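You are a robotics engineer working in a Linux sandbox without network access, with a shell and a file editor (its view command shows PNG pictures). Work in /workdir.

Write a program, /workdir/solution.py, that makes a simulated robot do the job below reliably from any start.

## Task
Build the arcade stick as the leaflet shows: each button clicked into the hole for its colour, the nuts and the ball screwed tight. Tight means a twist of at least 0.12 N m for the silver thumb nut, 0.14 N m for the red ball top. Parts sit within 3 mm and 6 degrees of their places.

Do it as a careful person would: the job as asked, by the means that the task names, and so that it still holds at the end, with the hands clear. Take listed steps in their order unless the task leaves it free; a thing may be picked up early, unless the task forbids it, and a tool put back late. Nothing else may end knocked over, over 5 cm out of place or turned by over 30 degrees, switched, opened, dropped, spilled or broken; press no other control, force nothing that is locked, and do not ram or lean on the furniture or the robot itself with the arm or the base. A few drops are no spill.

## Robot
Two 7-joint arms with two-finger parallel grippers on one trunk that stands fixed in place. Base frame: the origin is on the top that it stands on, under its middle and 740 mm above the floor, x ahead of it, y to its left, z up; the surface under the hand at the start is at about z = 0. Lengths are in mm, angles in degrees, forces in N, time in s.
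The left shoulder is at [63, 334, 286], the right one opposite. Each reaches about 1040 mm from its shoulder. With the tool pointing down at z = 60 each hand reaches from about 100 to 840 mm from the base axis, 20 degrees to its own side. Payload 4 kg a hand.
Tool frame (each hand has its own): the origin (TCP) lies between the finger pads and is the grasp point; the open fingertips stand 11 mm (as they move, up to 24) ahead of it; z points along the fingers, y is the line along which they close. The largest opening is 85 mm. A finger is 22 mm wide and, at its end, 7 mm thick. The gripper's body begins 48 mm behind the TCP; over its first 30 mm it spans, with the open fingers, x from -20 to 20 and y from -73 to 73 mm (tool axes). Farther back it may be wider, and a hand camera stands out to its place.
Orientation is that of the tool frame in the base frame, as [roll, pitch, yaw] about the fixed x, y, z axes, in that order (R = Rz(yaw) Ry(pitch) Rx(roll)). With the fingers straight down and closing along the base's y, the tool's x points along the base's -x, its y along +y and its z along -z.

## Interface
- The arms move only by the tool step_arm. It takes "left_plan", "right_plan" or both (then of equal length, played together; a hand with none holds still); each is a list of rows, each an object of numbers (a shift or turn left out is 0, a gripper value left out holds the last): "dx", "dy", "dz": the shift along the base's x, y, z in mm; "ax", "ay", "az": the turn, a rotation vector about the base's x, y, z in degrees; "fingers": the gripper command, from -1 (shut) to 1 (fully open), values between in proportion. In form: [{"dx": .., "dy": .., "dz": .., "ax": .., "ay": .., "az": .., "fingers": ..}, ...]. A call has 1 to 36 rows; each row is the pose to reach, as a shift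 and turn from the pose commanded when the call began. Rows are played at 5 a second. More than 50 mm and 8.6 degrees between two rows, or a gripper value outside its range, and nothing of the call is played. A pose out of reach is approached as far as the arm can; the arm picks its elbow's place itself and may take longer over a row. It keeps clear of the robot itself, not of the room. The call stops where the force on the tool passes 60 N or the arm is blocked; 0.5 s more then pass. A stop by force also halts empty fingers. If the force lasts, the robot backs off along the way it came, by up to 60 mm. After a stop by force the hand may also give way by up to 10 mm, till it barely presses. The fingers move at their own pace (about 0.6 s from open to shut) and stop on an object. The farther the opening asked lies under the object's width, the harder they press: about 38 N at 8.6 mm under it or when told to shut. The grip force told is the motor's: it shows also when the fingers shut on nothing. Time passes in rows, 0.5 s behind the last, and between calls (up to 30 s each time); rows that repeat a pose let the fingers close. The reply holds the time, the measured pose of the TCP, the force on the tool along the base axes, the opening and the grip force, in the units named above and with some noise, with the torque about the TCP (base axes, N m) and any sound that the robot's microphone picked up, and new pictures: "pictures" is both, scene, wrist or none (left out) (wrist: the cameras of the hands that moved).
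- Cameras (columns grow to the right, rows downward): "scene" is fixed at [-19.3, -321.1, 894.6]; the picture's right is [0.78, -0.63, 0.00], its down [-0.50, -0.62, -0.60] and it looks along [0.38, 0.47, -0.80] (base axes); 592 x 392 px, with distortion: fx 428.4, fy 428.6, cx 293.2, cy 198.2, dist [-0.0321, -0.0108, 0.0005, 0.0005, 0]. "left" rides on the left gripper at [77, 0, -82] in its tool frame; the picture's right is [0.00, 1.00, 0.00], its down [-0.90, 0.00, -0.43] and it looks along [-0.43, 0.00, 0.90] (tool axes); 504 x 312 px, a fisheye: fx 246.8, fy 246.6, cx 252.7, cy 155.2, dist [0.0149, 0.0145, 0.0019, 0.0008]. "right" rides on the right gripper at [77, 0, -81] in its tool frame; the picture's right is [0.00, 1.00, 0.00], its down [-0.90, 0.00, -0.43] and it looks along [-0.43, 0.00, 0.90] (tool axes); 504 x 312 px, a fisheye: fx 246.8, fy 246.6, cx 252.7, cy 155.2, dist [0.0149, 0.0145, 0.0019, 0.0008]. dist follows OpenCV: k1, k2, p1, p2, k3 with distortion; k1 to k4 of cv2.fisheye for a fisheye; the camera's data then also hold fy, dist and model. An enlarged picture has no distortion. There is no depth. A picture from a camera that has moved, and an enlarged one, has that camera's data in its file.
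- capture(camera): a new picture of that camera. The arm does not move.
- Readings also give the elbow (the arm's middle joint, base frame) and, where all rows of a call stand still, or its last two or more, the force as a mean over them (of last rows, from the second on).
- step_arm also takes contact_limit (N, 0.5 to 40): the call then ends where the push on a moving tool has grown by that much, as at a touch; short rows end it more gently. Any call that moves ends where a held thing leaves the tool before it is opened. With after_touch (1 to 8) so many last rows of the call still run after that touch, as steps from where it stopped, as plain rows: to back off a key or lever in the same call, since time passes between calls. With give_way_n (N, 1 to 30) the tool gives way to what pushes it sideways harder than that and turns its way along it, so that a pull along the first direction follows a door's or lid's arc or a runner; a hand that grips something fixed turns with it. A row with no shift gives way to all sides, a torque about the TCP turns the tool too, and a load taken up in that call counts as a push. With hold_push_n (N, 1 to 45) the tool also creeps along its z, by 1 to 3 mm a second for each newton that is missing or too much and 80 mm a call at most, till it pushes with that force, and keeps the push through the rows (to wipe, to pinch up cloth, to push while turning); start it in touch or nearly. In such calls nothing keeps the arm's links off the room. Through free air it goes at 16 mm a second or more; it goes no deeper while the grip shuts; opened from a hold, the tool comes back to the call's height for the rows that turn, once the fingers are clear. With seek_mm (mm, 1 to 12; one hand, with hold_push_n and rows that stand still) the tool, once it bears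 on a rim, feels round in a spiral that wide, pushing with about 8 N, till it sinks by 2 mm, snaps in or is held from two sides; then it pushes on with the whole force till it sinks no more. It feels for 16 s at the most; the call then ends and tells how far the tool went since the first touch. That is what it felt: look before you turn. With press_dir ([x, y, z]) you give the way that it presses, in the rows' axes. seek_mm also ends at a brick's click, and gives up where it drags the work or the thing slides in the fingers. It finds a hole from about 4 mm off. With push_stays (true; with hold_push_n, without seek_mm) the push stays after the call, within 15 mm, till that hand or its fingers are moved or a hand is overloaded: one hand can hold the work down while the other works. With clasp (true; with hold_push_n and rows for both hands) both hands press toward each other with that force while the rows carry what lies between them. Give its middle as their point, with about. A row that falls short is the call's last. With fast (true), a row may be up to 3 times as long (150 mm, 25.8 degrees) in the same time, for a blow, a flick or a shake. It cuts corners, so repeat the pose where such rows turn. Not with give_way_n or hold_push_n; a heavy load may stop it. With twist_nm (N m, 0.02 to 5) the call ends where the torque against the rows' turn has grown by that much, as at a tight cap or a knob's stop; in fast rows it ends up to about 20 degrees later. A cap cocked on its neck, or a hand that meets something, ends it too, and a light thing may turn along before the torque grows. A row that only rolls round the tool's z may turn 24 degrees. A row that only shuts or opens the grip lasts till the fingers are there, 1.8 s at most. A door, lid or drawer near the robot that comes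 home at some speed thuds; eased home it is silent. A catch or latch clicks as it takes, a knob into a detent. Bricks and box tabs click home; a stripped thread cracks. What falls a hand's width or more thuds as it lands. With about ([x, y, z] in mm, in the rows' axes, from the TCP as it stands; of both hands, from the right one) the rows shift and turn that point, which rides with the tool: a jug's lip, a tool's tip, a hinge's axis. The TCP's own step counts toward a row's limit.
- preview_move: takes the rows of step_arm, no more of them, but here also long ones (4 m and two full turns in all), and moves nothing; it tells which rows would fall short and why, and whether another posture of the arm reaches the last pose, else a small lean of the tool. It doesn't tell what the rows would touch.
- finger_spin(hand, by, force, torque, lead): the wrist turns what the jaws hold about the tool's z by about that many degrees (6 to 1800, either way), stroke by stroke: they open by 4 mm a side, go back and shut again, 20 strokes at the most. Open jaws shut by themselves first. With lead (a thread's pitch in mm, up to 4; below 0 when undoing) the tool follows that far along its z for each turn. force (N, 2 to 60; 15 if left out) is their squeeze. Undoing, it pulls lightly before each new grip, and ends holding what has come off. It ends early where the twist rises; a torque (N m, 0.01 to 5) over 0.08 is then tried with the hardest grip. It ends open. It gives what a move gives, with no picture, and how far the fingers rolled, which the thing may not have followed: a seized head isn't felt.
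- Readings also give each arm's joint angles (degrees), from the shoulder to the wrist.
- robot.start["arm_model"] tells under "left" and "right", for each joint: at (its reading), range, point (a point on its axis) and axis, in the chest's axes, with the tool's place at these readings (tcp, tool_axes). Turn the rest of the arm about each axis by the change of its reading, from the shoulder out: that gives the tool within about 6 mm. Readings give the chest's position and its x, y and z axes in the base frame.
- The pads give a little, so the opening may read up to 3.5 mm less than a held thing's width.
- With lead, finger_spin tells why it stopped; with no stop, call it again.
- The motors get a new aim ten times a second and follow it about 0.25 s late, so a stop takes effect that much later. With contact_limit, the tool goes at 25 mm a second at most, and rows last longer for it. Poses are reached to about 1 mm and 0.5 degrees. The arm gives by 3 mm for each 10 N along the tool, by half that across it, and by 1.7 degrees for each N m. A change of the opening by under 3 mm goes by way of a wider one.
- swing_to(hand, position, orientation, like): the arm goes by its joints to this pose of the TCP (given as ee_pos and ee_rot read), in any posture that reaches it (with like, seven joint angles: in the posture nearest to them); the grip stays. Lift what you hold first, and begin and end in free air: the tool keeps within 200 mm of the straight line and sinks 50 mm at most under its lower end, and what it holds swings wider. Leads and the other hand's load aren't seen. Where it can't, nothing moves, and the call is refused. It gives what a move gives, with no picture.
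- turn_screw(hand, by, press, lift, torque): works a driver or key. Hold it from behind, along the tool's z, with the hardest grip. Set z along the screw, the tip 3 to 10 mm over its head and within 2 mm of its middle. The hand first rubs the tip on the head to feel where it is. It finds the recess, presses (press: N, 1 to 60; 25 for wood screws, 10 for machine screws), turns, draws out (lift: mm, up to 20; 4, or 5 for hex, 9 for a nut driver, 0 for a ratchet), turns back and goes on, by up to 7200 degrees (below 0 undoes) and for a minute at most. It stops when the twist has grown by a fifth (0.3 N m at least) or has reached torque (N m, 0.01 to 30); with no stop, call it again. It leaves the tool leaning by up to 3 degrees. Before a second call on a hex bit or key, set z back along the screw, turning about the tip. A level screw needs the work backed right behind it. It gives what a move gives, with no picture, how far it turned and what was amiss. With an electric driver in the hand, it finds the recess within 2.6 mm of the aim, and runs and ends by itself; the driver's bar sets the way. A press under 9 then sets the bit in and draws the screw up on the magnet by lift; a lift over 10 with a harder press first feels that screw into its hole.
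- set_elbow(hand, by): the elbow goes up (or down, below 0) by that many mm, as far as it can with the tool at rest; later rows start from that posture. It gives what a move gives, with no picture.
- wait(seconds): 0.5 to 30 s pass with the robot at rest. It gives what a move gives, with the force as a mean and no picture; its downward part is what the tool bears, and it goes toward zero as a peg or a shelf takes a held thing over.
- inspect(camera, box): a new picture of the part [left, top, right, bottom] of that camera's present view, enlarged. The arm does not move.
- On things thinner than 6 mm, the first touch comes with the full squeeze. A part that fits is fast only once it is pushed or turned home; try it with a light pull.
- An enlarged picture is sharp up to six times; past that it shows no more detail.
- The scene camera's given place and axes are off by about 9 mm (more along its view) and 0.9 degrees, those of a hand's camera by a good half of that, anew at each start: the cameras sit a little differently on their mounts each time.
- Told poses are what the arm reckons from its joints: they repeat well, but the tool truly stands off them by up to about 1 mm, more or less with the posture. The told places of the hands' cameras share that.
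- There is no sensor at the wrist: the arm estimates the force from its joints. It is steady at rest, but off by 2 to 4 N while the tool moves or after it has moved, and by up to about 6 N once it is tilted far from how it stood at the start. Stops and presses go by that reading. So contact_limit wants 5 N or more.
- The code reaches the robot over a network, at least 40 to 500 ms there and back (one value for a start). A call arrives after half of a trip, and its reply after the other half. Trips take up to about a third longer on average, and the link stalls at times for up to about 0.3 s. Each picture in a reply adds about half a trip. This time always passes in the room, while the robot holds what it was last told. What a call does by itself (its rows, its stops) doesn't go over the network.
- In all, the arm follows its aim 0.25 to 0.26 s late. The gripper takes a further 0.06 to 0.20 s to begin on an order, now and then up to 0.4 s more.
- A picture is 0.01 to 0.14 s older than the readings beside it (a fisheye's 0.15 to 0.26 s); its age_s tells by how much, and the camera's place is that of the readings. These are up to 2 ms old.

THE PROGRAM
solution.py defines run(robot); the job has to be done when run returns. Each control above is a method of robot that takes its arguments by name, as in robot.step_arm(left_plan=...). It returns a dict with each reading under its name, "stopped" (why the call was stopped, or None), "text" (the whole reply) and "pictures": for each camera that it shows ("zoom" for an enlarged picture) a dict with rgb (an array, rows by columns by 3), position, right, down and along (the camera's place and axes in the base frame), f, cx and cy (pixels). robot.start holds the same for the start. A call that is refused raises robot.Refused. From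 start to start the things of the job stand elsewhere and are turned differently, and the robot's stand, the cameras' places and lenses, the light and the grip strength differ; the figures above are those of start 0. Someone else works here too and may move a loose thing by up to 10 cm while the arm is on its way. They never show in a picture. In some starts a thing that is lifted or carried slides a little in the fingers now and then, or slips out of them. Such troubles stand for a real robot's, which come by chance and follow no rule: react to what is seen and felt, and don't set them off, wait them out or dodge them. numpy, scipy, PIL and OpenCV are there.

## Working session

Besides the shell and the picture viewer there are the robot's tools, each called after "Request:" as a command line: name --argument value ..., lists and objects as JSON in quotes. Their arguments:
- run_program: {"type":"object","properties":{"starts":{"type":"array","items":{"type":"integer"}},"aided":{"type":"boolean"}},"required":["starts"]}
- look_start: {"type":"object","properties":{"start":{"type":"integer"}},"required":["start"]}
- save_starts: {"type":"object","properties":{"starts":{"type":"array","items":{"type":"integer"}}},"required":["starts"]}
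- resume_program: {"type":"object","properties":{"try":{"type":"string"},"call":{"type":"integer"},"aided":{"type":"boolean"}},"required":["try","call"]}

Start 0 reads:
time: 0.0
left_ee_pos: [518.6, 352.2, 295.2]
left_ee_rot: [180.0, 0.1, 180.0]
left_force: [0.0, 0.0, 0.0]
left_torque: [0.0, 0.0, 0.0]
left_gripper_width: 85.3
left_grip_force: 0.1
left_joint angles: [36.1, 30.5, 64.4, 83.6, -27.4, 83.0, -151.5]
left_elbow: [241.0, 209.0, 645.8]
right_ee_pos: [449.8, -95.8, 281.8]
right_ee_rot: [-180.0, 0.0, 180.0]
right_force: [0.0, 0.0, 0.0]
right_torque: [0.0, 0.0, 0.0]
right_gripper_width: 85.3
right_grip_force: 0.0
right_joint angles: [10.7, 24.3, -30.4, 84.0, 12.4, 75.1, 137.9]
right_elbow: [228.1, -304.9, 671.0]
chest position: [0.1, 0.1, 285.9]
chest axes: [[1.0, 0.0004, 0.0], [-0.0004, 1.0, 0.0], [0.0, 0.0, 1.0]]
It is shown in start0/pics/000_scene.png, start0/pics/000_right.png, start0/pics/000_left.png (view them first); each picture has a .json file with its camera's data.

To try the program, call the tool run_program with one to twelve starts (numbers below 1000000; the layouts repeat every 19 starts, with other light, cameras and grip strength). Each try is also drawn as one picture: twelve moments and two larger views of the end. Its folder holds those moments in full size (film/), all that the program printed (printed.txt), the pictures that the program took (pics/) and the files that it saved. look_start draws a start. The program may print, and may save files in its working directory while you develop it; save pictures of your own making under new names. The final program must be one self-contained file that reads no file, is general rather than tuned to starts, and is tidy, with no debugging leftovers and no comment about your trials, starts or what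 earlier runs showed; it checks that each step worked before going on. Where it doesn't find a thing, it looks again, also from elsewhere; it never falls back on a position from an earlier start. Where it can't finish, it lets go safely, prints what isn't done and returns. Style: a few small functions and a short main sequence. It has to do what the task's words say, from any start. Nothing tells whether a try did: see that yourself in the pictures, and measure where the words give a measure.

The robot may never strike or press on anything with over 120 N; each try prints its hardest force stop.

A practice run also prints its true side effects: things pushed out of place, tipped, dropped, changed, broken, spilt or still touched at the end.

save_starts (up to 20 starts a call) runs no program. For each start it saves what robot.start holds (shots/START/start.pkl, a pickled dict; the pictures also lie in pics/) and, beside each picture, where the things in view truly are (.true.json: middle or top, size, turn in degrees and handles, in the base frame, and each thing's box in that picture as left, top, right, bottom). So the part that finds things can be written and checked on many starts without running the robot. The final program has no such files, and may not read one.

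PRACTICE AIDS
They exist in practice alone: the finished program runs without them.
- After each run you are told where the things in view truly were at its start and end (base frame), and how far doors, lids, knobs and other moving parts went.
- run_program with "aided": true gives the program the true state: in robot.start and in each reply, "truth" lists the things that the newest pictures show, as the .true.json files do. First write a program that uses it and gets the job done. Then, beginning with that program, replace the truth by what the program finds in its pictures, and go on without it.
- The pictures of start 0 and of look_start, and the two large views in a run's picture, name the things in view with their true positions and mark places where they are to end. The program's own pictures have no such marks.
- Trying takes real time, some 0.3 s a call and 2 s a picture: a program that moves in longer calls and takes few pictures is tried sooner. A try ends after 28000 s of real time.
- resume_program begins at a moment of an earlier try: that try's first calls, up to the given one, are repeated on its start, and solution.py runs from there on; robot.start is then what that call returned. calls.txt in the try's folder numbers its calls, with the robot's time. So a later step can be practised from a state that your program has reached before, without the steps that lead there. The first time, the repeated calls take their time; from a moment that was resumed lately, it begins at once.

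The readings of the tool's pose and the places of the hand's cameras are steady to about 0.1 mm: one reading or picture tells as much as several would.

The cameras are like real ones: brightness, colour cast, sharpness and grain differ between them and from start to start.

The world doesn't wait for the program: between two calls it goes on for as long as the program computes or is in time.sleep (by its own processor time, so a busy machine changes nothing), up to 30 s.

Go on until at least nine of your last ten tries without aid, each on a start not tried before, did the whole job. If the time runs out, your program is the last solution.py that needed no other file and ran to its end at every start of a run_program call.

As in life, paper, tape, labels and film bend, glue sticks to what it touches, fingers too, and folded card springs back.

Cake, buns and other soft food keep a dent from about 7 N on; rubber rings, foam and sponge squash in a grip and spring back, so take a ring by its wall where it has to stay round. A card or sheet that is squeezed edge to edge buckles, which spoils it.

```bash
cd /workdir; ls -laR . | head -50; cat start0/pics/*.json; nproc; free -g; python3 -c "import cv2, scipy, numpy; print(cv2.__version__, scipy.__version__, numpy.__version__)"; pip list 2>/dev/null
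```

```text
.:
total 16
drwxr-xr-x  4 agent agent 4096 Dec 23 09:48 .
drwxr-xr-x 22 root  root  4096 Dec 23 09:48 ..
drwxr-xr-x  2 agent agent 4096 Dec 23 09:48 pics
drwxr-xr-x  3 agent agent 4096 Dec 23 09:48 start0

./pics:
total 8
drwxr-xr-x 2 agent agent 4096 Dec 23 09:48 .
drwxr-xr-x 4 agent agent 4096 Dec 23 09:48 ..

./start0:
total 12
drwxr-xr-x 3 agent agent 4096 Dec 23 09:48 .
drwxr-xr-x 4 agent agent 4096 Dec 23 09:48 ..
drwxr-xr-x 2 agent agent 4096 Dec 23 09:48 pics

./start0/pics:
total 892
drwxr-xr-x 2 agent agent   4096 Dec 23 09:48 .
drwxr-xr-x 3 agent agent   4096 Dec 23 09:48 ..
-rw-r--r-- 1 agent agent    264 Jan  1  1970 000_left.json
-rw-r--r-- 1 agent agent 256550 Jan  1  1970 000_left.png
-rw-r--r-- 1 agent agent    266 Jan  1  1970 000_right.json
-rw-r--r-- 1 agent agent 291076 Jan  1  1970 000_right.png
-rw-r--r-- 1 agent agent    273 Jan  1  1970 000_scene.json
-rw-r--r-- 1 agent agent 339956 Jan  1  1970 000_scene.png
{"position": [442.0, 352.3, 376.9], "right": [0.0005, 1.0, 0.0011], "down": [0.9024, -0.001, 0.431], "along": [0.431, 0.0008, -0.9024], "f": 246.8, "cx": 252.7, "cy": 155.2, "fy": 246.6, "dist": [0.0149, 0.0145, 0.0019, 0.0008], "model": "fisheye", "age_s": 0.176}{"position": [372.8, -96.5, 364.1], "right": [-0.0002, 1.0, 0.001], "down": [0.9026, -0.0002, 0.4305], "along": [0.4305, 0.001, -0.9026], "f": 246.8, "cx": 252.7, "cy": 155.2, "fy": 246.6, "dist": [0.0149, 0.0145, 0.0019, 0.0008], "model": "fisheye", "age_s": 0.179}{"position": [-19.3, -321.1, 894.6], "right": [0.778, -0.6283, 0.0], "down": [-0.5037, -0.6238, -0.5977], "along": [0.3755, 0.465, -0.8017], "f": 428.4, "cx": 293.2, "cy": 198.2, "fy": 428.6, "dist": [-0.0321, -0.0108, 0.0005, 0.0005, 0], "model": "radial", "age_s": 0.086}2
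               total        used        free      shared  buff/cache   available
Mem:               3           0           3           0           0           3
Swap:              0           0           0
4.12.0 1.16.1 2.3.5
```

View /workdir/start0/pics/000_scene.png

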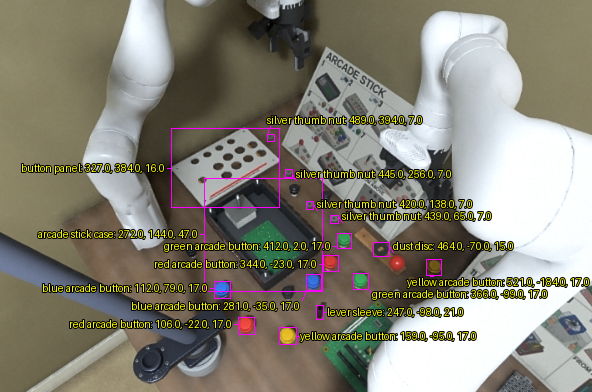

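View /workdir/start0/pics/000_right.png

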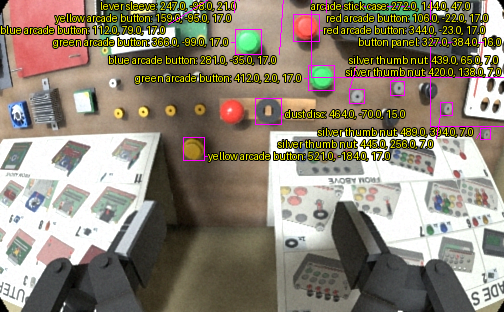

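View /workdir/start0/pics/000_left.png

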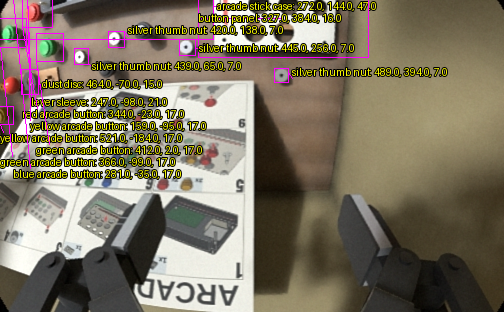

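Request:
save_starts --starts '[0,1,2,3,4,5,6,7,8,9,10,11,12,13,14,15,16,17,18]'

```text
shots/0: start.pkl, pics/000_scene.true.json, pics/000_right.true.json, pics/000_left.true.json
shots/1: start.pkl, pics/000_scene.true.json, pics/000_right.true.json, pics/000_left.true.json
shots/2: start.pkl, pics/000_scene.true.json, pics/000_right.true.json, pics/000_left.true.json
shots/3: start.pkl, pics/000_scene.true.json, pics/000_right.true.json, pics/000_left.true.json
shots/4: start.pkl, pics/000_scene.true.json, pics/000_right.true.json, pics/000_left.true.json
shots/5: start.pkl, pics/000_scene.true.json, pics/000_right.true.json, pics/000_left.true.json
shots/6: start.pkl, pics/000_scene.true.json, pics/000_right.true.json, pics/000_left.true.json
shots/7: start.pkl, pics/000_scene.true.json, pics/000_right.true.json, pics/000_left.true.json
shots/8: start.pkl, pics/000_scene.true.json, pics/000_right.true.json, pics/000_left.true.json
shots/9: start.pkl, pics/000_scene.true.json, pics/000_right.true.json, pics/000_left.true.json
shots/10: start.pkl, pics/000_scene.true.json, pics/000_right.true.json, pics/000_left.true.json
shots/11: start.pkl, pics/000_scene.true.json, pics/000_right.true.json, pics/000_left.true.json
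shots/12: start.pkl, pics/000_scene.true.json, pics/000_right.true.json, pics/000_left.true.json
shots/13: start.pkl, pics/000_scene.true.json, pics/000_right.true.json, pics/000_left.true.json
shots/14: start.pkl, pics/000_scene.true.json, pics/000_right.true.json, pics/000_left.true.json
shots/15: start.pkl, pics/000_scene.true.json, pics/000_right.true.json, pics/000_left.true.json
shots/16: start.pkl, pics/000_scene.true.json, pics/000_right.true.json, pics/000_left.true.json
shots/17: start.pkl, pics/000_scene.true.json, pics/000_right.true.json, pics/000_left.true.json
shots/18: start.pkl, pics/000_scene.true.json, pics/000_right.true.json, pics/000_left.true.json
```

Request:
look_start --start 1

```text
time: 0.0
left_ee_pos: [420.4, 184.8, 302.7]
left_ee_rot: [-180.0, 0.0, 180.0]
left_force: [0.0, 0.0, 0.0]
left_torque: [0.0, 0.0, 0.0]
left_gripper_width: 85.1
left_grip_force: 0.1
left_joint angles: [-7.3, 15.3, -37.6, 93.0, 9.6, 75.0, 148.2]
left_elbow: [166.0, 350.0, 693.0]
right_ee_pos: [440.7, -131.0, 266.3]
right_ee_rot: [180.0, 0.0, -180.0]
right_force: [0.0, 0.0, 0.0]
right_torque: [0.0, 0.0, 0.0]
right_gripper_width: 85.1
right_grip_force: 0.0
right_joint angles: [2.6, 22.6, -35.5, 90.6, 13.6, 71.2, 139.5]
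right_elbow: [219.0, -329.1, 675.9]
chest position: [-0.0, 0.1, 285.9]
chest axes: [[1.0, 0.0004, 0.0], [-0.0004, 1.0, 0.0], [0.0, 0.0, 1.0]]
pictures: runs/002_start1/pics/000_scene.png, runs/002_start1/pics/000_right.png, runs/002_start1/pics/000_left.png
```

```bash
cd /workdir; ls -R shots/0 runs; for c in scene right left; do python3 -m json.tool shots/0/pics/000_$c.true.json --compact | cut -c1-6000; done; python3 -c "
import pickle
d=pickle.load(open('shots/0/start.pkl','rb'))
for k,v in d.items():
    if k=='pictures':
        for c,p in v.items(): print(c,{a:(b if a!='rgb' else b.shape) for a,b in p.items()})
    else: print(k,v)
"
```

```text
runs:
002_start1

runs/002_start1:
pics

runs/002_start1/pics:
000_left.json
000_left.png
000_right.json
000_right.png
000_scene.json
000_scene.png

shots/0:
pics
start.pkl

shots/0/pics:
000_left.json
000_left.png
000_left.true.json
000_right.json
000_right.png
000_right.true.json
000_scene.json
000_scene.png
000_scene.true.json
{"time_s":0.0,"things":[{"name":"arcade stick case","centre":[272.0,144.0,47.0],"size":[250.0,170.0,94.0],"yaw":-90.0,"tilt":0,"foot_top_z":[0.0,94.0],"box":[204,178,322,291]},{"name":"button panel","centre":[327.0,384.0,16.0],"size":[250.0,170.0,4.0],"yaw":0.0,"tilt":0,"foot_top_z":[14.0,18.0],"box":[171,128,279,207]},{"name":"lever sleeve","centre":[247.0,-98.0,21.0],"size":[14.0,14.0,42.0],"yaw":10.0,"tilt":0,"foot_top_z":[0.0,42.0],"box":[316,305,323,319]},{"name":"dust disc","centre":[464.0,-70.0,15.0],"size":[38.0,38.0,2.0],"yaw":-90.0,"tilt":0,"foot_top_z":[14.0,16.0],"box":[373,242,389,256]},{"name":"silver thumb nut","centre":[489.0,394.0,7.0],"size":[20.0,20.0,13.0],"yaw":-120.0,"tilt":0,"foot_top_z":[0.0,13.0],"box":[267,134,274,141]},{"name":"silver thumb nut","centre":[445.0,256.0,7.0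],"size":[20.0,20.0,13.0],"yaw":-66.0,"tilt":0,"foot_top_z":[0.0,13.0],"box":[285,169,292,177]},{"name":"silver thumb nut","centre":[420.0,138.0,7.0],"size":[20.0,20.0,13.0],"yaw":25.0,"tilt":0,"foot_top_z":[0.0,13.0],"box":[306,201,313,209]},{"name":"silver thumb nut","centre":[439.0,65.0,7.0],"size":[20.0,20.0,13.0],"yaw":164.0,"tilt":0,"foot_top_z":[0.0,13.0],"box":[330,215,338,223]},{"name":"red arcade button","centre":[344.0,-23.0,17.0],"size":[33.0,33.0,34.0],"yaw":-16.0,"tilt":0,"foot_top_z":[0.0,34.0],"box":[323,255,338,271]},{"name":"red arcade button","centre":[106.0,-22.0,17.0],"size":[33.0,33.0,34.0],"yaw":-165.0,"tilt":0,"foot_top_z":[0.0,34.0],"box":[238,317,254,334]},{"name":"yellow arcade button","centre":[159.0,-95.0,17.0],"size":[33.0,33.0,34.0],"yaw":-28.0,"tilt":0,"foot_top_z":[0.0,34.0],"box":[279,327,296,344]},{"name":"yellow arcade button","centre":[521.0,-184.0,17.0],"size":[33.0,33.0,34.0],"yaw":141.0,"tilt":0,"foot_top_z":[0.0,34.0],"box":[426,259,441,275]},{"name":"green arcade button","centre":[412.0,2.0,17.0],"size":[33.0,33.0,34.0],"yaw":-86.0,"tilt":0,"foot_top_z":[0.0,34.0],"box":[337,233,351,248]},{"name":"green arcade button","centre":[366.0,-99.0,17.0],"size":[33.0,33.0,34.0],"yaw":-173.0,"tilt":0,"foot_top_z":[0.0,34.0],"box":[353,273,368,289]},{"name":"blue arcade button","centre":[281.0,-35.0,17.0],"size":[33.0,33.0,34.0],"yaw":-69.0,"tilt":0,"foot_top_z":[0.0,34.0],"box":[306,274,321,290]},{"name":"blue arcade button","centre":[112.0,79.0,17.0],"size":[33.0,33.0,34.0],"yaw":-4.0,"tilt":0,"foot_top_z":[0.0,34.0],"box":[214,281,230,298]}]}
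{"time_s":0.0,"things":[{"name":"arcade stick case","centre":[272.0,144.0,47.0],"size":[250.0,170.0,94.0],"yaw":-90.0,"tilt":0,"foot_top_z":[0.0,94.0],"box":[311,-87,515,77]},{"name":"button panel","centre":[327.0,384.0,16.0],"size":[250.0,170.0,4.0],"yaw":0.0,"tilt":0,"foot_top_z":[14.0,18.0],"box":[430,-41,546,126]},{"name":"lever sleeve","centre":[247.0,-98.0,21.0],"size":[14.0,14.0,42.0],"yaw":10.0,"tilt":0,"foot_top_z":[0.0,42.0],"box":[243,-52,255,-33]},{"name":"dust disc","centre":[464.0,-70.0,15.0],"size":[38.0,38.0,2.0],"yaw":-90.0,"tilt":0,"foot_top_z":[14.0,16.0],"box":[255,98,281,124]},{"name":"silver thumb nut","centre":[489.0,394.0,7.0],"size":[20.0,20.0,13.0],"yaw":-120.0,"tilt":0,"foot_top_z":[0.0,13.0],"box":[480,128,490,139]},{"name":"silver thumb nut","centre":[445.0,256.0,7.0],"size":[20.0,20.0,13.0],"yaw":-66.0,"tilt":0,"foot_top_z":[0.0,13.0],"box":[440,102,452,115]},{"name":"silver thumb nut","centre":[420.0,138.0,7.0],"size":[20.0,20.0,13.0],"yaw":25.0,"tilt":0,"foot_top_z":[0.0,13.0],"box":[390,81,404,95]},{"name":"silver thumb nut","centre":[439.0,65.0,7.0],"size":[20.0,20.0,13.0],"yaw":164.0,"tilt":0,"foot_top_z":[0.0,13.0],"box":[349,89,364,103]},{"name":"red arcade button","centre":[344.0,-23.0,17.0],"size":[33.0,33.0,34.0],"yaw":-16.0,"tilt":0,"foot_top_z":[0.0,34.0],"box":[293,14,319,41]},{"name":"red arcade button","centre":[106.0,-22.0,17.0],"size":[33.0,33.0,34.0],"yaw":-165.0,"tilt":0,"foot_top_z":[0.0,34.0],"box":[290,-137,322,-109]},{"name":"yellow arcade button","centre":[159.0,-95.0,17.0],"size":[33.0,33.0,34.0],"yaw":-28.0,"tilt":0,"foot_top_z":[0.0,34.0],"box":[238,-110,264,-84]},{"name":"yellow arcade button","centre":[521.0,-184.0,17.0],"size":[33.0,33.0,34.0],"yaw":141.0,"tilt":0,"foot_top_z":[0.0,34.0],"box":[183,137,204,160]},{"name":"green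 arcade button","centre":[412.0,2.0,17.0],"size":[33.0,33.0,34.0],"yaw":-86.0,"tilt":0,"foot_top_z":[0.0,34.0],"box":[308,65,334,90]},{"name":"green arcade button","centre":[366.0,-99.0,17.0],"size":[33.0,33.0,34.0],"yaw":-173.0,"tilt":0,"foot_top_z":[0.0,34.0],"box":[235,29,261,54]},{"name":"blue arcade button","centre":[281.0,-35.0,17.0],"size":[33.0,33.0,34.0],"yaw":-69.0,"tilt":0,"foot_top_z":[0.0,34.0],"box":[283,-30,312,-4]},{"name":"blue arcade button","centre":[112.0,79.0,17.0],"size":[33.0,33.0,34.0],"yaw":-4.0,"tilt":0,"foot_top_z":[0.0,34.0],"box":[351,-126,393,-90]}]}
{"time_s":0.0,"things":[{"name":"arcade stick case","centre":[272.0,144.0,47.0],"size":[250.0,170.0,94.0],"yaw":-90.0,"tilt":0,"foot_top_z":[0.0,94.0],"box":[-7,-131,213,39]},{"name":"button panel","centre":[327.0,384.0,16.0],"size":[250.0,170.0,4.0],"yaw":0.0,"tilt":0,"foot_top_z":[14.0,18.0],"box":[198,-111,368,57]},{"name":"lever sleeve","centre":[247.0,-98.0,21.0],"size":[14.0,14.0,42.0],"yaw":10.0,"tilt":0,"foot_top_z":[0.0,42.0],"box":[-12,-48,27,-8]},{"name":"dust disc","centre":[464.0,-70.0,15.0],"size":[38.0,38.0,2.0],"yaw":-90.0,"tilt":0,"foot_top_z":[14.0,16.0],"box":[21,69,38,94]},{"name":"silver thumb nut","centre":[489.0,394.0,7.0],"size":[20.0,20.0,13.0],"yaw":-120.0,"tilt":0,"foot_top_z":[0.0,13.0],"box":[274,68,288,82]},{"name":"silver thumb nut","centre":[445.0,256.0,7.0],"size":[20.0,20.0,13.0],"yaw":-66.0,"tilt":0,"foot_top_z":[0.0,13.0],"box":[179,39,195,55]},{"name":"silver thumb nut","centre":[420.0,138.0,7.0],"size":[20.0,20.0,13.0],"yaw":25.0,"tilt":0,"foot_top_z":[0.0,13.0],"box":[108,31,124,47]},{"name":"silver thumb nut","centre":[439.0,65.0,7.0],"size":[20.0,20.0,13.0],"yaw":164.0,"tilt":0,"foot_top_z":[0.0,13.0],"box":[74,48,88,64]},{"name":"red arcade button","centre":[344.0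,-23.0,17.0],"size":[33.0,33.0,34.0],"yaw":-16.0,"tilt":0,"foot_top_z":[0.0,34.0],"box":[22,-4,52,27]},{"name":"red arcade button","centre":[106.0,-22.0,17.0],"size":[33.0,33.0,34.0],"yaw":-165.0,"tilt":0,"foot_top_z":[0.0,34.0]},{"name":"yellow arcade button","centre":[159.0,-95.0,17.0],"size":[33.0,33.0,34.0],"yaw":-28.0,"tilt":0,"foot_top_z":[0.0,34.0],"box":[8,-80,26,-58]},{"name":"yellow arcade button","centre":[521.0,-184.0,17.0],"size":[33.0,33.0,34.0],"yaw":141.0,"tilt":0,"foot_top_z":[0.0,34.0],"box":[-6,106,13,124]},{"name":"green arcade button","centre":[412.0,2.0,17.0],"size":[33.0,33.0,34.0],"yaw":-86.0,"tilt":0,"foot_top_z":[0.0,34.0],"box":[36,33,63,61]},{"name":"green arcade button","centre":[366.0,-99.0,17.0],"size":[33.0,33.0,34.0],"yaw":-173.0,"tilt":0,"foot_top_z":[0.0,34.0],"box":[-1,18,26,47]},{"name":"blue arcade button","centre":[281.0,-35.0,17.0],"size":[33.0,33.0,34.0],"yaw":-69.0,"tilt":0,"foot_top_z":[0.0,34.0],"box":[13,-39,48,-2]},{"name":"blue arcade button","centre":[112.0,79.0,17.0],"size":[33.0,33.0,34.0],"yaw":-4.0,"tilt":0,"foot_top_z":[0.0,34.0]}]}
stopped None
text time: 0.0
left_ee_pos: [518.6, 352.2, 295.2]
left_ee_rot: [180.0, 0.1, 180.0]
left_force: [0.0, 0.0, 0.0]
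left_torque: [0.0, 0.0, 0.0]
left_gripper_width: 85.3
left_grip_force: 0.1
left_joint angles: [36.1, 30.5, 64.4, 83.6, -27.4, 83.0, -151.5]
left_elbow: [241.0, 209.0, 645.8]
right_ee_pos: [449.8, -95.8, 281.8]
right_ee_rot: [-180.0, 0.0, 180.0]
right_force: [0.0, 0.0, 0.0]
right_torque: [0.0, 0.0, 0.0]
right_gripper_width: 85.3
right_grip_force: 0.0
right_joint angles: [10.7, 24.3, -30.4, 84.0, 12.4, 75.1, 137.9]
right_elbow: [228.1, -304.9, 671.0]
chest position: [0.1, 0.1, 285.9]
chest axes: [[1.0, 0.0004, 0.0], [-0.0004, 1.0, 0.0], [0.0, 0.0, 1.0]]
time 0.0
left_ee_pos [518.6, 352.2, 295.2]
left_ee_rot [180.0, 0.1, 180.0]
left_force [0.0, 0.0, 0.0]
left_torque [0.0, 0.0, 0.0]
left_gripper_width 85.3
left_grip_force 0.1
left_joint angles [36.1, 30.5, 64.4, 83.6, -27.4, 83.0, -151.5]
left_elbow [241.0, 209.0, 645.8]
right_ee_pos [449.8, -95.8, 281.8]
right_ee_rot [-180.0, 0.0, 180.0]
right_force [0.0, 0.0, 0.0]
right_torque [0.0, 0.0, 0.0]
right_gripper_width 85.3
right_grip_force 0.0
right_joint angles [10.7, 24.3, -30.4, 84.0, 12.4, 75.1, 137.9]
right_elbow [228.1, -304.9, 671.0]
chest position [0.1, 0.1, 285.9]
chest axes [[1.0, 0.0004, 0.0], [-0.0004, 1.0, 0.0], [0.0, 0.0, 1.0]]
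scene {'position': array([ -19.3, -321.1,  894.6]), 'right': array([ 0.778 , -0.6283,  0.    ]), 'down': array([-0.5037, -0.6238, -0.5977]), 'along': array([ 0.3755,  0.465 , -0.8017]), 'f': 428.4, 'cx': 293.2, 'cy': 198.2, 'fy': 428.6, 'dist': array([-0.0321, -0.0108,  0.0005,  0.0005,  0.    ]), 'model': 'radial', 'age_s': 0.086, 'rgb': (392, 592, 3)}
right {'position': array([372.8, -96.5, 364.1]), 'right': array([-2.e-04,  1.e+00,  1.e-03]), 'down': array([ 9.026e-01, -2.000e-04,  4.305e-01]), 'along': array([ 0.4305,  0.001 , -0.9026]), 'f': 246.8, 'cx': 252.7, 'cy': 155.2, 'fy': 246.6, 'dist': array([0.0149, 0.0145, 0.0019, 0.0008]), 'model': 'fisheye', 'age_s': 0.179, 'rgb': (312, 504, 3)}
left {'position': array([442. , 352.3, 376.9]), 'right': array([5.0e-04, 1.0e+00, 1.1e-03]), 'down': array([ 0.9024, -0.001 ,  0.431 ]), 'along': array([ 4.310e-01,  8.000e-04, -9.024e-01]), 'f': 246.8, 'cx': 252.7, 'cy': 155.2, 'fy': 246.6, 'dist': array([0.0149, 0.0145, 0.0019, 0.0008]), 'model': 'fisheye', 'age_s': 0.176, 'rgb': (312, 504, 3)}
arm_model {'left': {'at': [36.12, 30.45, 64.44, 83.59, -27.42, 82.98, -151.5], 'range': [[-175.0, 175.0], [-126.0, 126.0], [-175.0, 175.0], [2.0, 145.0], [-175.0, 175.0], [-117.0, 117.0], [-175.0, 175.0]], 'point': [[60.0, 330.0, -128.3], [63.2, 334.3, 0.0], [153.1, 276.6, 181.4], [241.6, 208.6, 359.8], [425.8, 302.1, 331.7], [518.4, 352.0, 318.9], [518.6, 352.0, 151.4]], 'axis': [[0.0, 0.0, -1.0], [0.5895, 0.8078, 0.0], [0.4094, -0.2987, 0.8621], [-0.3739, 0.8069, 0.4572], [0.8727, 0.473, -0.121], [-0.4765, 0.8792, 0.0001], [0.001, 0.0007, -1.0]], 'slides': [False, False, False, False, False, False, False], 'tcp': [518.8, 352.1, 9.4], 'tool_axes': [[-1.0, 0.0008, -0.001], [0.0008, 1.0, 0.0007], [0.001, 0.0007, -1.0]]}, 'right': {'at':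 [10.66, 24.27, -30.42, 83.98, 12.45, 75.09, 137.95], 'range': [[-175.0, 175.0], [-126.0, 126.0], [-175.0, 175.0], [2.0, 145.0], [-175.0, 175.0], [-117.0, 117.0], [-175.0, 175.0]], 'point': [[60.0, -330.0, -128.3], [61.0, -335.3, 0.0], [147.2, -325.6, 191.8], [228.3, -304.7, 384.9], [373.9, -164.9, 332.7], [449.8, -96.2, 305.5], [449.8, -96.0, 138.0]], 'axis': [[0.0, 0.0, 1.0], [-0.1849, 0.9828, 0.0], [-0.404, -0.076, -0.9116], [-0.613, 0.7621, 0.2081], [-0.7176, -0.6474, 0.2569], [-0.6699, 0.7425, -0.0002], [-0.0004, -0.0002, 1.0]], 'slides': [False, False, False, False, False, False, False], 'tcp': [449.8, -96.0, -4.0], 'tool_axes': [[-1.0, -0.0001, -0.0004], [-0.0001, 1.0, 0.0002], [0.0004, 0.0002, -1.0]]}}
```

View /workdir/runs/002_start1/pics/000_scene.png

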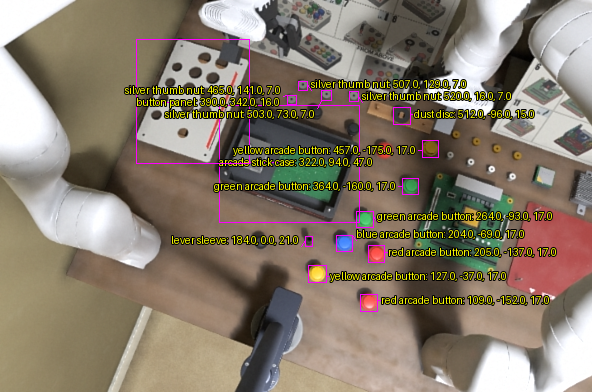

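```bash
cd /workdir; mkdir -p tmp; cat > tmp/sheet.py <<'E'
import pickle, numpy as np, cv2, json
ims=[]
for s in range(19):
    d=pickle.load(open(f'shots/{s}/start.pkl','rb'))
    im=d['pictures']['scene']['rgb'][:,:,::-1].copy()
    cv2.putText(im,str(s),(5,25),0,0.9,(0,255,255),2)
    ims.append(im)
    print(s,im.shape,d['left_ee_pos'],d['right_ee_pos'],d['pictures']['scene']['position'],d['pictures']['scene']['f'],d['pictures']['left']['f'],d['pictures']['left']['rgb'].shape,d['chest position'])
ims.append(np.zeros_like(ims[0]))
for k in range(0,20,6):
    g=ims[k:k+6]
    while len(g)<6: g.append(np.zeros_like(ims[0]))
    cv2.imwrite(f'tmp/sheet{k//6}.png',np.vstack([np.hstack(g[0:3]),np.hstack(g[3:6])]))
for s in range(19):
    T={}
    for c in ['scene','left','right']:
        for t in json.load(open(f'shots/{s}/pics/000_{c}.true.json'))['things']:
            T[(t['name'],tuple(t['centre']))]=t
    print('---',s)
    print('; '.join(f"{k[0].replace('arcade ','').replace('silver thumb ','').replace(' button','')} {int(k[1][0])},{int(k[1][1])},{int(k[1][2])}"+(f" yaw{t['yaw']}" if 'case' in k[0] or 'panel' in k[0] else '') for k,t in T.items()))
E
python3 tmp/sheet.py
```

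```text
0 (392, 592, 3) [518.6, 352.2, 295.2] [449.8, -95.8, 281.8] [ -19.3 -321.1  894.6] 428.4 246.8 (312, 504, 3) [0.1, 0.1, 285.9]
1 (392, 592, 3) [420.4, 184.8, 302.7] [440.7, -131.0, 266.3] [  30.7   -9.6 1054.7] 510.4 246.8 (312, 504, 3) [-0.0, 0.1, 285.9]
2 (392, 592, 3) [493.3, 387.6, 270.4] [450.0, -95.6, 317.2] [ -78.2 -309.2  873.2] 445.6 246.8 (312, 504, 3) [-0.0, -0.1, 286.0]
3 (392, 592, 3) [439.2, 319.9, 291.2] [436.1, -145.1, 353.2] [-191.9 -414.   627.4] 461.3 246.8 (312, 504, 3) [0.1, -0.0, 285.9]
4 (392, 592, 3) [470.9, 270.0, 312.0] [450.1, -92.4, 317.3] [ -17.  -332.5  806.3] 473.3 246.8 (312, 504, 3) [-0.0, -0.1, 285.8]
5 (392, 592, 3) [482.8, 416.8, 261.1] [457.2, -54.9, 272.7] [  46.6 -329.   811.2] 510.4 246.8 (312, 504, 3) [0.0, -0.3, 285.8]
6 (392, 592, 3) [432.9, 154.4, 344.5] [434.0, -152.7, 256.6] [-186.1 -481.8  738.2] 461.8 246.8 (312, 504, 3) [0.2, -0.0, 285.8]
7 (392, 592, 3) [416.3, 194.8, 326.1] [432.9, -155.0, 348.0] [ -37.6 -358.6  925. ] 494.6 246.8 (312, 504, 3) [0.1, -0.1, 285.8]
8 (392, 592, 3) [472.8, 344.4, 315.0] [447.7, -106.8, 282.2] [  -8.  -362.5  837.6] 396.2 246.8 (312, 504, 3) [0.2, -0.2, 285.9]
9 (392, 592, 3) [395.4, 234.6, 300.6] [374.4, -34.6, 310.1] [ -738.2 -1797.1   651.2] 510.4 246.8 (312, 504, 3) [-0.0, 0.0, 285.7]
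10 (392, 592, 3) [533.5, 504.5, 254.3] [376.2, 7.7, 295.5] [-304.7 -303.   660.5] 448.1 246.8 (312, 504, 3) [0.1, -0.0, 285.7]
11 (392, 592, 3) [405.2, 216.7, 343.5] [450.7, -90.8, 287.8] [ 110.8 -631.9  493.5] 491.5 246.8 (312, 504, 3) [0.0, -0.1, 285.8]
12 (392, 592, 3) [511.8, 361.9, 287.8] [436.3, -145.1, 311.2] [  34.2 -383.4  836.8] 460.6 246.8 (312, 504, 3) [-0.1, -0.0, 285.8]
13 (392, 592, 3) [448.1, 438.8, 310.0] [375.4, 20.0, 353.6] [-181.8 -267.3  756. ] 460.2 246.8 (312, 504, 3) [0.2, -0.1, 285.7]
14 (392, 592, 3) [401.2, 224.6, 298.9] [424.4, -176.9, 276.3] [ -80.5 -332.4  883.9] 471.4 246.8 (312, 504, 3) [-0.0, -0.0, 285.7]
15 (392, 592, 3) [370.7, 468.1, 358.4] [372.9, 51.2, 270.4] [ -841.6 -2173.4   892.4] 510.4 246.8 (312, 504, 3) [0.1, 0.1, 285.8]
16 (392, 592, 3) [484.2, 246.9, 278.1] [366.1, -85.6, 349.8] [  75.7  197.2 1035. ] 510.4 246.8 (312, 504, 3) [-0.0, -0.1, 285.8]
17 (392, 592, 3) [421.5, 342.9, 270.8] [451.3, -88.3, 307.0] [ -98.  -430.4  868.5] 425.4 246.8 (312, 504, 3) [-0.1, 0.1, 285.8]
18 (392, 592, 3) [518.4, 404.6, 282.9] [366.1, -86.3, 340.2] [-97.7  26.6 793.6] 266.9 246.8 (312, 504, 3) [-0.1, 0.0, 285.7]
--- 0
stick case 272,144,47 yaw-90.0; button panel 327,384,16 yaw0.0; lever sleeve 247,-98,21; dust disc 464,-70,15; nut 489,394,7; nut 445,256,7; nut 420,138,7; nut 439,65,7; red 344,-23,17; red 106,-22,17; yellow 159,-95,17; yellow 521,-184,17; green 412,2,17; green 366,-99,17; blue 281,-35,17; blue 112,79,17
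--- 1
stick case 322,94,47 yaw-90.0; button panel 390,342,16 yaw1.0; lever sleeve 184,0,21; dust disc 512,-96,15; nut 465,141,7; nut 507,129,7; nut 520,16,7; nut 503,73,7; red 109,-152,17; red 205,-137,17; yellow 127,-37,17; yellow 457,-175,17; green 264,-93,17; green 364,-160,17; blue 636,-216,17; blue 204,-69,17
--- 2
stick case 233,161,47 yaw3.0; button panel 300,366,16 yaw5.0; lever sleeve 497,54,21; dust disc 511,-52,15; nut 479,263,7; nut 476,156,7; nut 391,-40,7; nut 340,-43,7; red 107,-65,17; red 190,-50,17; yellow 374,13,17; yellow 455,-14,17; green 304,10,17; green 262,-58,17; blue 618,-126,17; blue 224,20,17
--- 3
stick case 320,145,47 yaw-86.0; button panel 371,386,16 yaw0.0; lever sleeve 560,-167,21; dust disc 513,-53,15; nut 505,258,7; nut 484,204,7; nut 453,5,7; nut 521,55,7; red 392,-115,17; red 271,-84,17; yellow 154,-130,17; yellow 443,-61,17; green 362,-29,17; green 329,-112,17; blue 635,-159,17; blue 102,46,17
--- 4
stick case 322,144,47 yaw-90.0; button panel 341,382,16 yaw4.0; lever sleeve 326,-15,21; dust disc 513,-37,15; nut 511,266,7; nut 192,6,7; nut 456,255,7; nut 515,190,7; red 369,-109,17; red 253,-49,17; yellow 120,-15,17; yellow 599,-111,17; green 377,-45,17; green 111,37,17; blue 447,-13,17; blue 310,-113,17
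--- 5
stick case 319,246,47 yaw-89.0; button panel 363,488,16 yaw0.0; lever sleeve 166,205,21; dust disc 512,53,15; nut 523,340,7; nut 516,302,7; nut 518,225,7; nut 510,164,7; red 616,-32,17; red 117,77,17; yellow 305,56,17; yellow 444,12,17; green 364,75,17; green 47,119,17; blue 427,81,17; blue 290,-3,17
--- 6
stick case 272,94,47 yaw-90.0; button panel 298,339,16 yaw-1.0; lever sleeve 474,-163,27; dust disc 462,-96,15; nut 427,15,7; nut 400,193,7; nut 406,71,7; nut 452,58,7; red 338,-82,17; red 117,-72,17; yellow 82,25,17; yellow 527,-213,17; green 201,-137,17; green 349,-164,17; blue 406,-79,17; blue 98,-171,17
--- 7
stick case 238,48,47 yaw-1.0; button panel 327,334,16 yaw0.0; lever sleeve 265,-150,21; dust disc 462,-96,15; nut 329,216,7; nut 462,207,7; nut 458,103,7; nut 463,40,7; red 324,-142,17; red 164,-88,17; yellow 393,175,17; yellow 529,-236,17; green 338,-85,17; green 140,-153,17; blue 401,-73,17; blue 206,-164,17
--- 8
stick case 322,158,47 yaw-90.0; button panel 377,387,16 yaw0.0; lever sleeve 517,-89,27; dust disc 505,-42,15; nut 513,258,7; nut 515,208,7; nut 449,202,7; nut 607,-125,7; red 46,-85,17; red 150,100,17; yellow 324,-25,17; yellow 251,-88,17; green 380,-18,17; green 112,-9,17; blue 452,-39,17; blue 181,-63,17
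--- 9
stick case 272,94,47 yaw-90.0; button panel 324,326,16 yaw1.0; lever sleeve 570,-166,21; dust disc 462,-96,15; nut 462,202,7; nut 460,159,7; nut 459,115,7; nut 467,76,7; red 265,-154,17; red 192,-108,17; yellow 260,-81,17; yellow 136,-12,17; green 101,172,17; green 125,-79,17; blue 323,-141,17; blue 72,-231,17
--- 10
stick case 226,227,47 yaw-90.0; button panel 277,484,16 yaw0.0; lever sleeve 173,7,21; dust disc 414,99,15; nut 415,366,7; nut 404,205,7; nut 411,321,7; nut 350,70,7; red 285,-15,17; red 70,86,17; yellow -47,85,17; yellow 348,-16,17; green 508,-57,17; green 119,-21,17; blue 354,135,17; blue 235,59,17
--- 11
stick case 322,144,47 yaw-90.0; button panel 377,384,16 yaw0.0; lever sleeve 444,-138,21; dust disc 512,-46,15; nut 463,259,7; nut 508,186,7; nut 584,-147,7; nut 500,139,7; red 405,-90,17; red 180,203,17; yellow 105,32,17; yellow 639,-116,17; green 394,-32,17; green 210,-113,17; blue 318,-56,17; blue 149,-72,17
--- 12
stick case 329,150,47 yaw-90.0; button panel 347,390,16 yaw-2.0; lever sleeve 511,177,21; dust disc 512,-47,15; nut 512,276,7; nut 508,218,7; nut 647,-97,7; nut 516,129,7; red 246,-115,17; red 113,-11,17; yellow 307,-61,17; yellow 437,-105,17; green 647,-157,17; green 200,125,17; blue 440,-14,17; blue 370,-48,17
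--- 13
stick case 272,194,47 yaw-90.0; button panel 311,427,16 yaw-1.0; lever sleeve 418,208,21; dust disc 458,-10,15; nut 441,305,7; nut 447,246,7; nut 470,183,7; nut 530,-92,7; red 121,52,17; red 132,205,17; yellow 163,-36,17; yellow 583,-87,17; green 321,21,17; green 222,-2,17; blue 378,-53,17; blue 404,24,17
--- 14
stick case 272,94,47 yaw-90.0; button panel 319,338,16 yaw-1.0; lever sleeve 496,-194,21; dust disc 462,-82,15; nut 414,129,7; nut 462,141,7; nut 451,61,7; nut 593,-158,7; red 332,-157,17; red 249,-92,17; yellow 188,-128,17; yellow 311,-83,17; green 389,-124,17; green 84,-123,17; blue 571,-226,17; blue 115,45,17
--- 15
stick case 322,244,47 yaw-90.0; button panel 302,487,16 yaw3.0; lever sleeve 421,67,21; dust disc 512,53,15; nut 505,412,7; nut 514,283,7; nut 507,198,7; nut 511,157,7; red 393,8,17; red 328,-12,17; yellow 52,115,17; yellow 455,204,17; green 367,72,17; green 129,206,17; blue 589,-91,17; blue 161,83,17
--- 16
stick case 322,144,47 yaw-90.0; button panel 372,391,16 yaw2.0; lever sleeve 497,5,27; dust disc 512,-46,15; nut 498,260,7; nut 448,261,7; nut 507,72,7; nut 516,193,7; red 92,-118,17; red 237,-69,17; yellow 614,-126,17; yellow 430,-95,17; green 393,-24,17; green 88,89,17; blue 448,-24,17; blue 367,-118,17
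--- 17
stick case 270,95,47 yaw-90.0; button panel 344,335,16 yaw-3.0; lever sleeve 164,-93,21; dust disc 459,-96,15; nut 456,211,7; nut 461,118,7; nut 267,-78,7; nut 553,-173,7; red 367,-120,17; red 50,-182,17; yellow 120,-18,17; yellow 397,-53,17; green 121,95,17; green 456,23,17; blue 173,-164,17; blue 302,-154,17
--- 18
stick case 272,194,47 yaw-90.0; button panel 321,440,16 yaw3.0; lever sleeve 383,306,21; dust disc 462,16,15; nut 460,239,7; nut 392,-47,7; nut 411,183,7; nut 404,128,7; red 333,-50,17; red 66,-131,17; yellow 118,158,17; yellow 462,142,17; green 558,-96,17; green 109,18,17; blue 328,11,17; blue 231,-23,17
```

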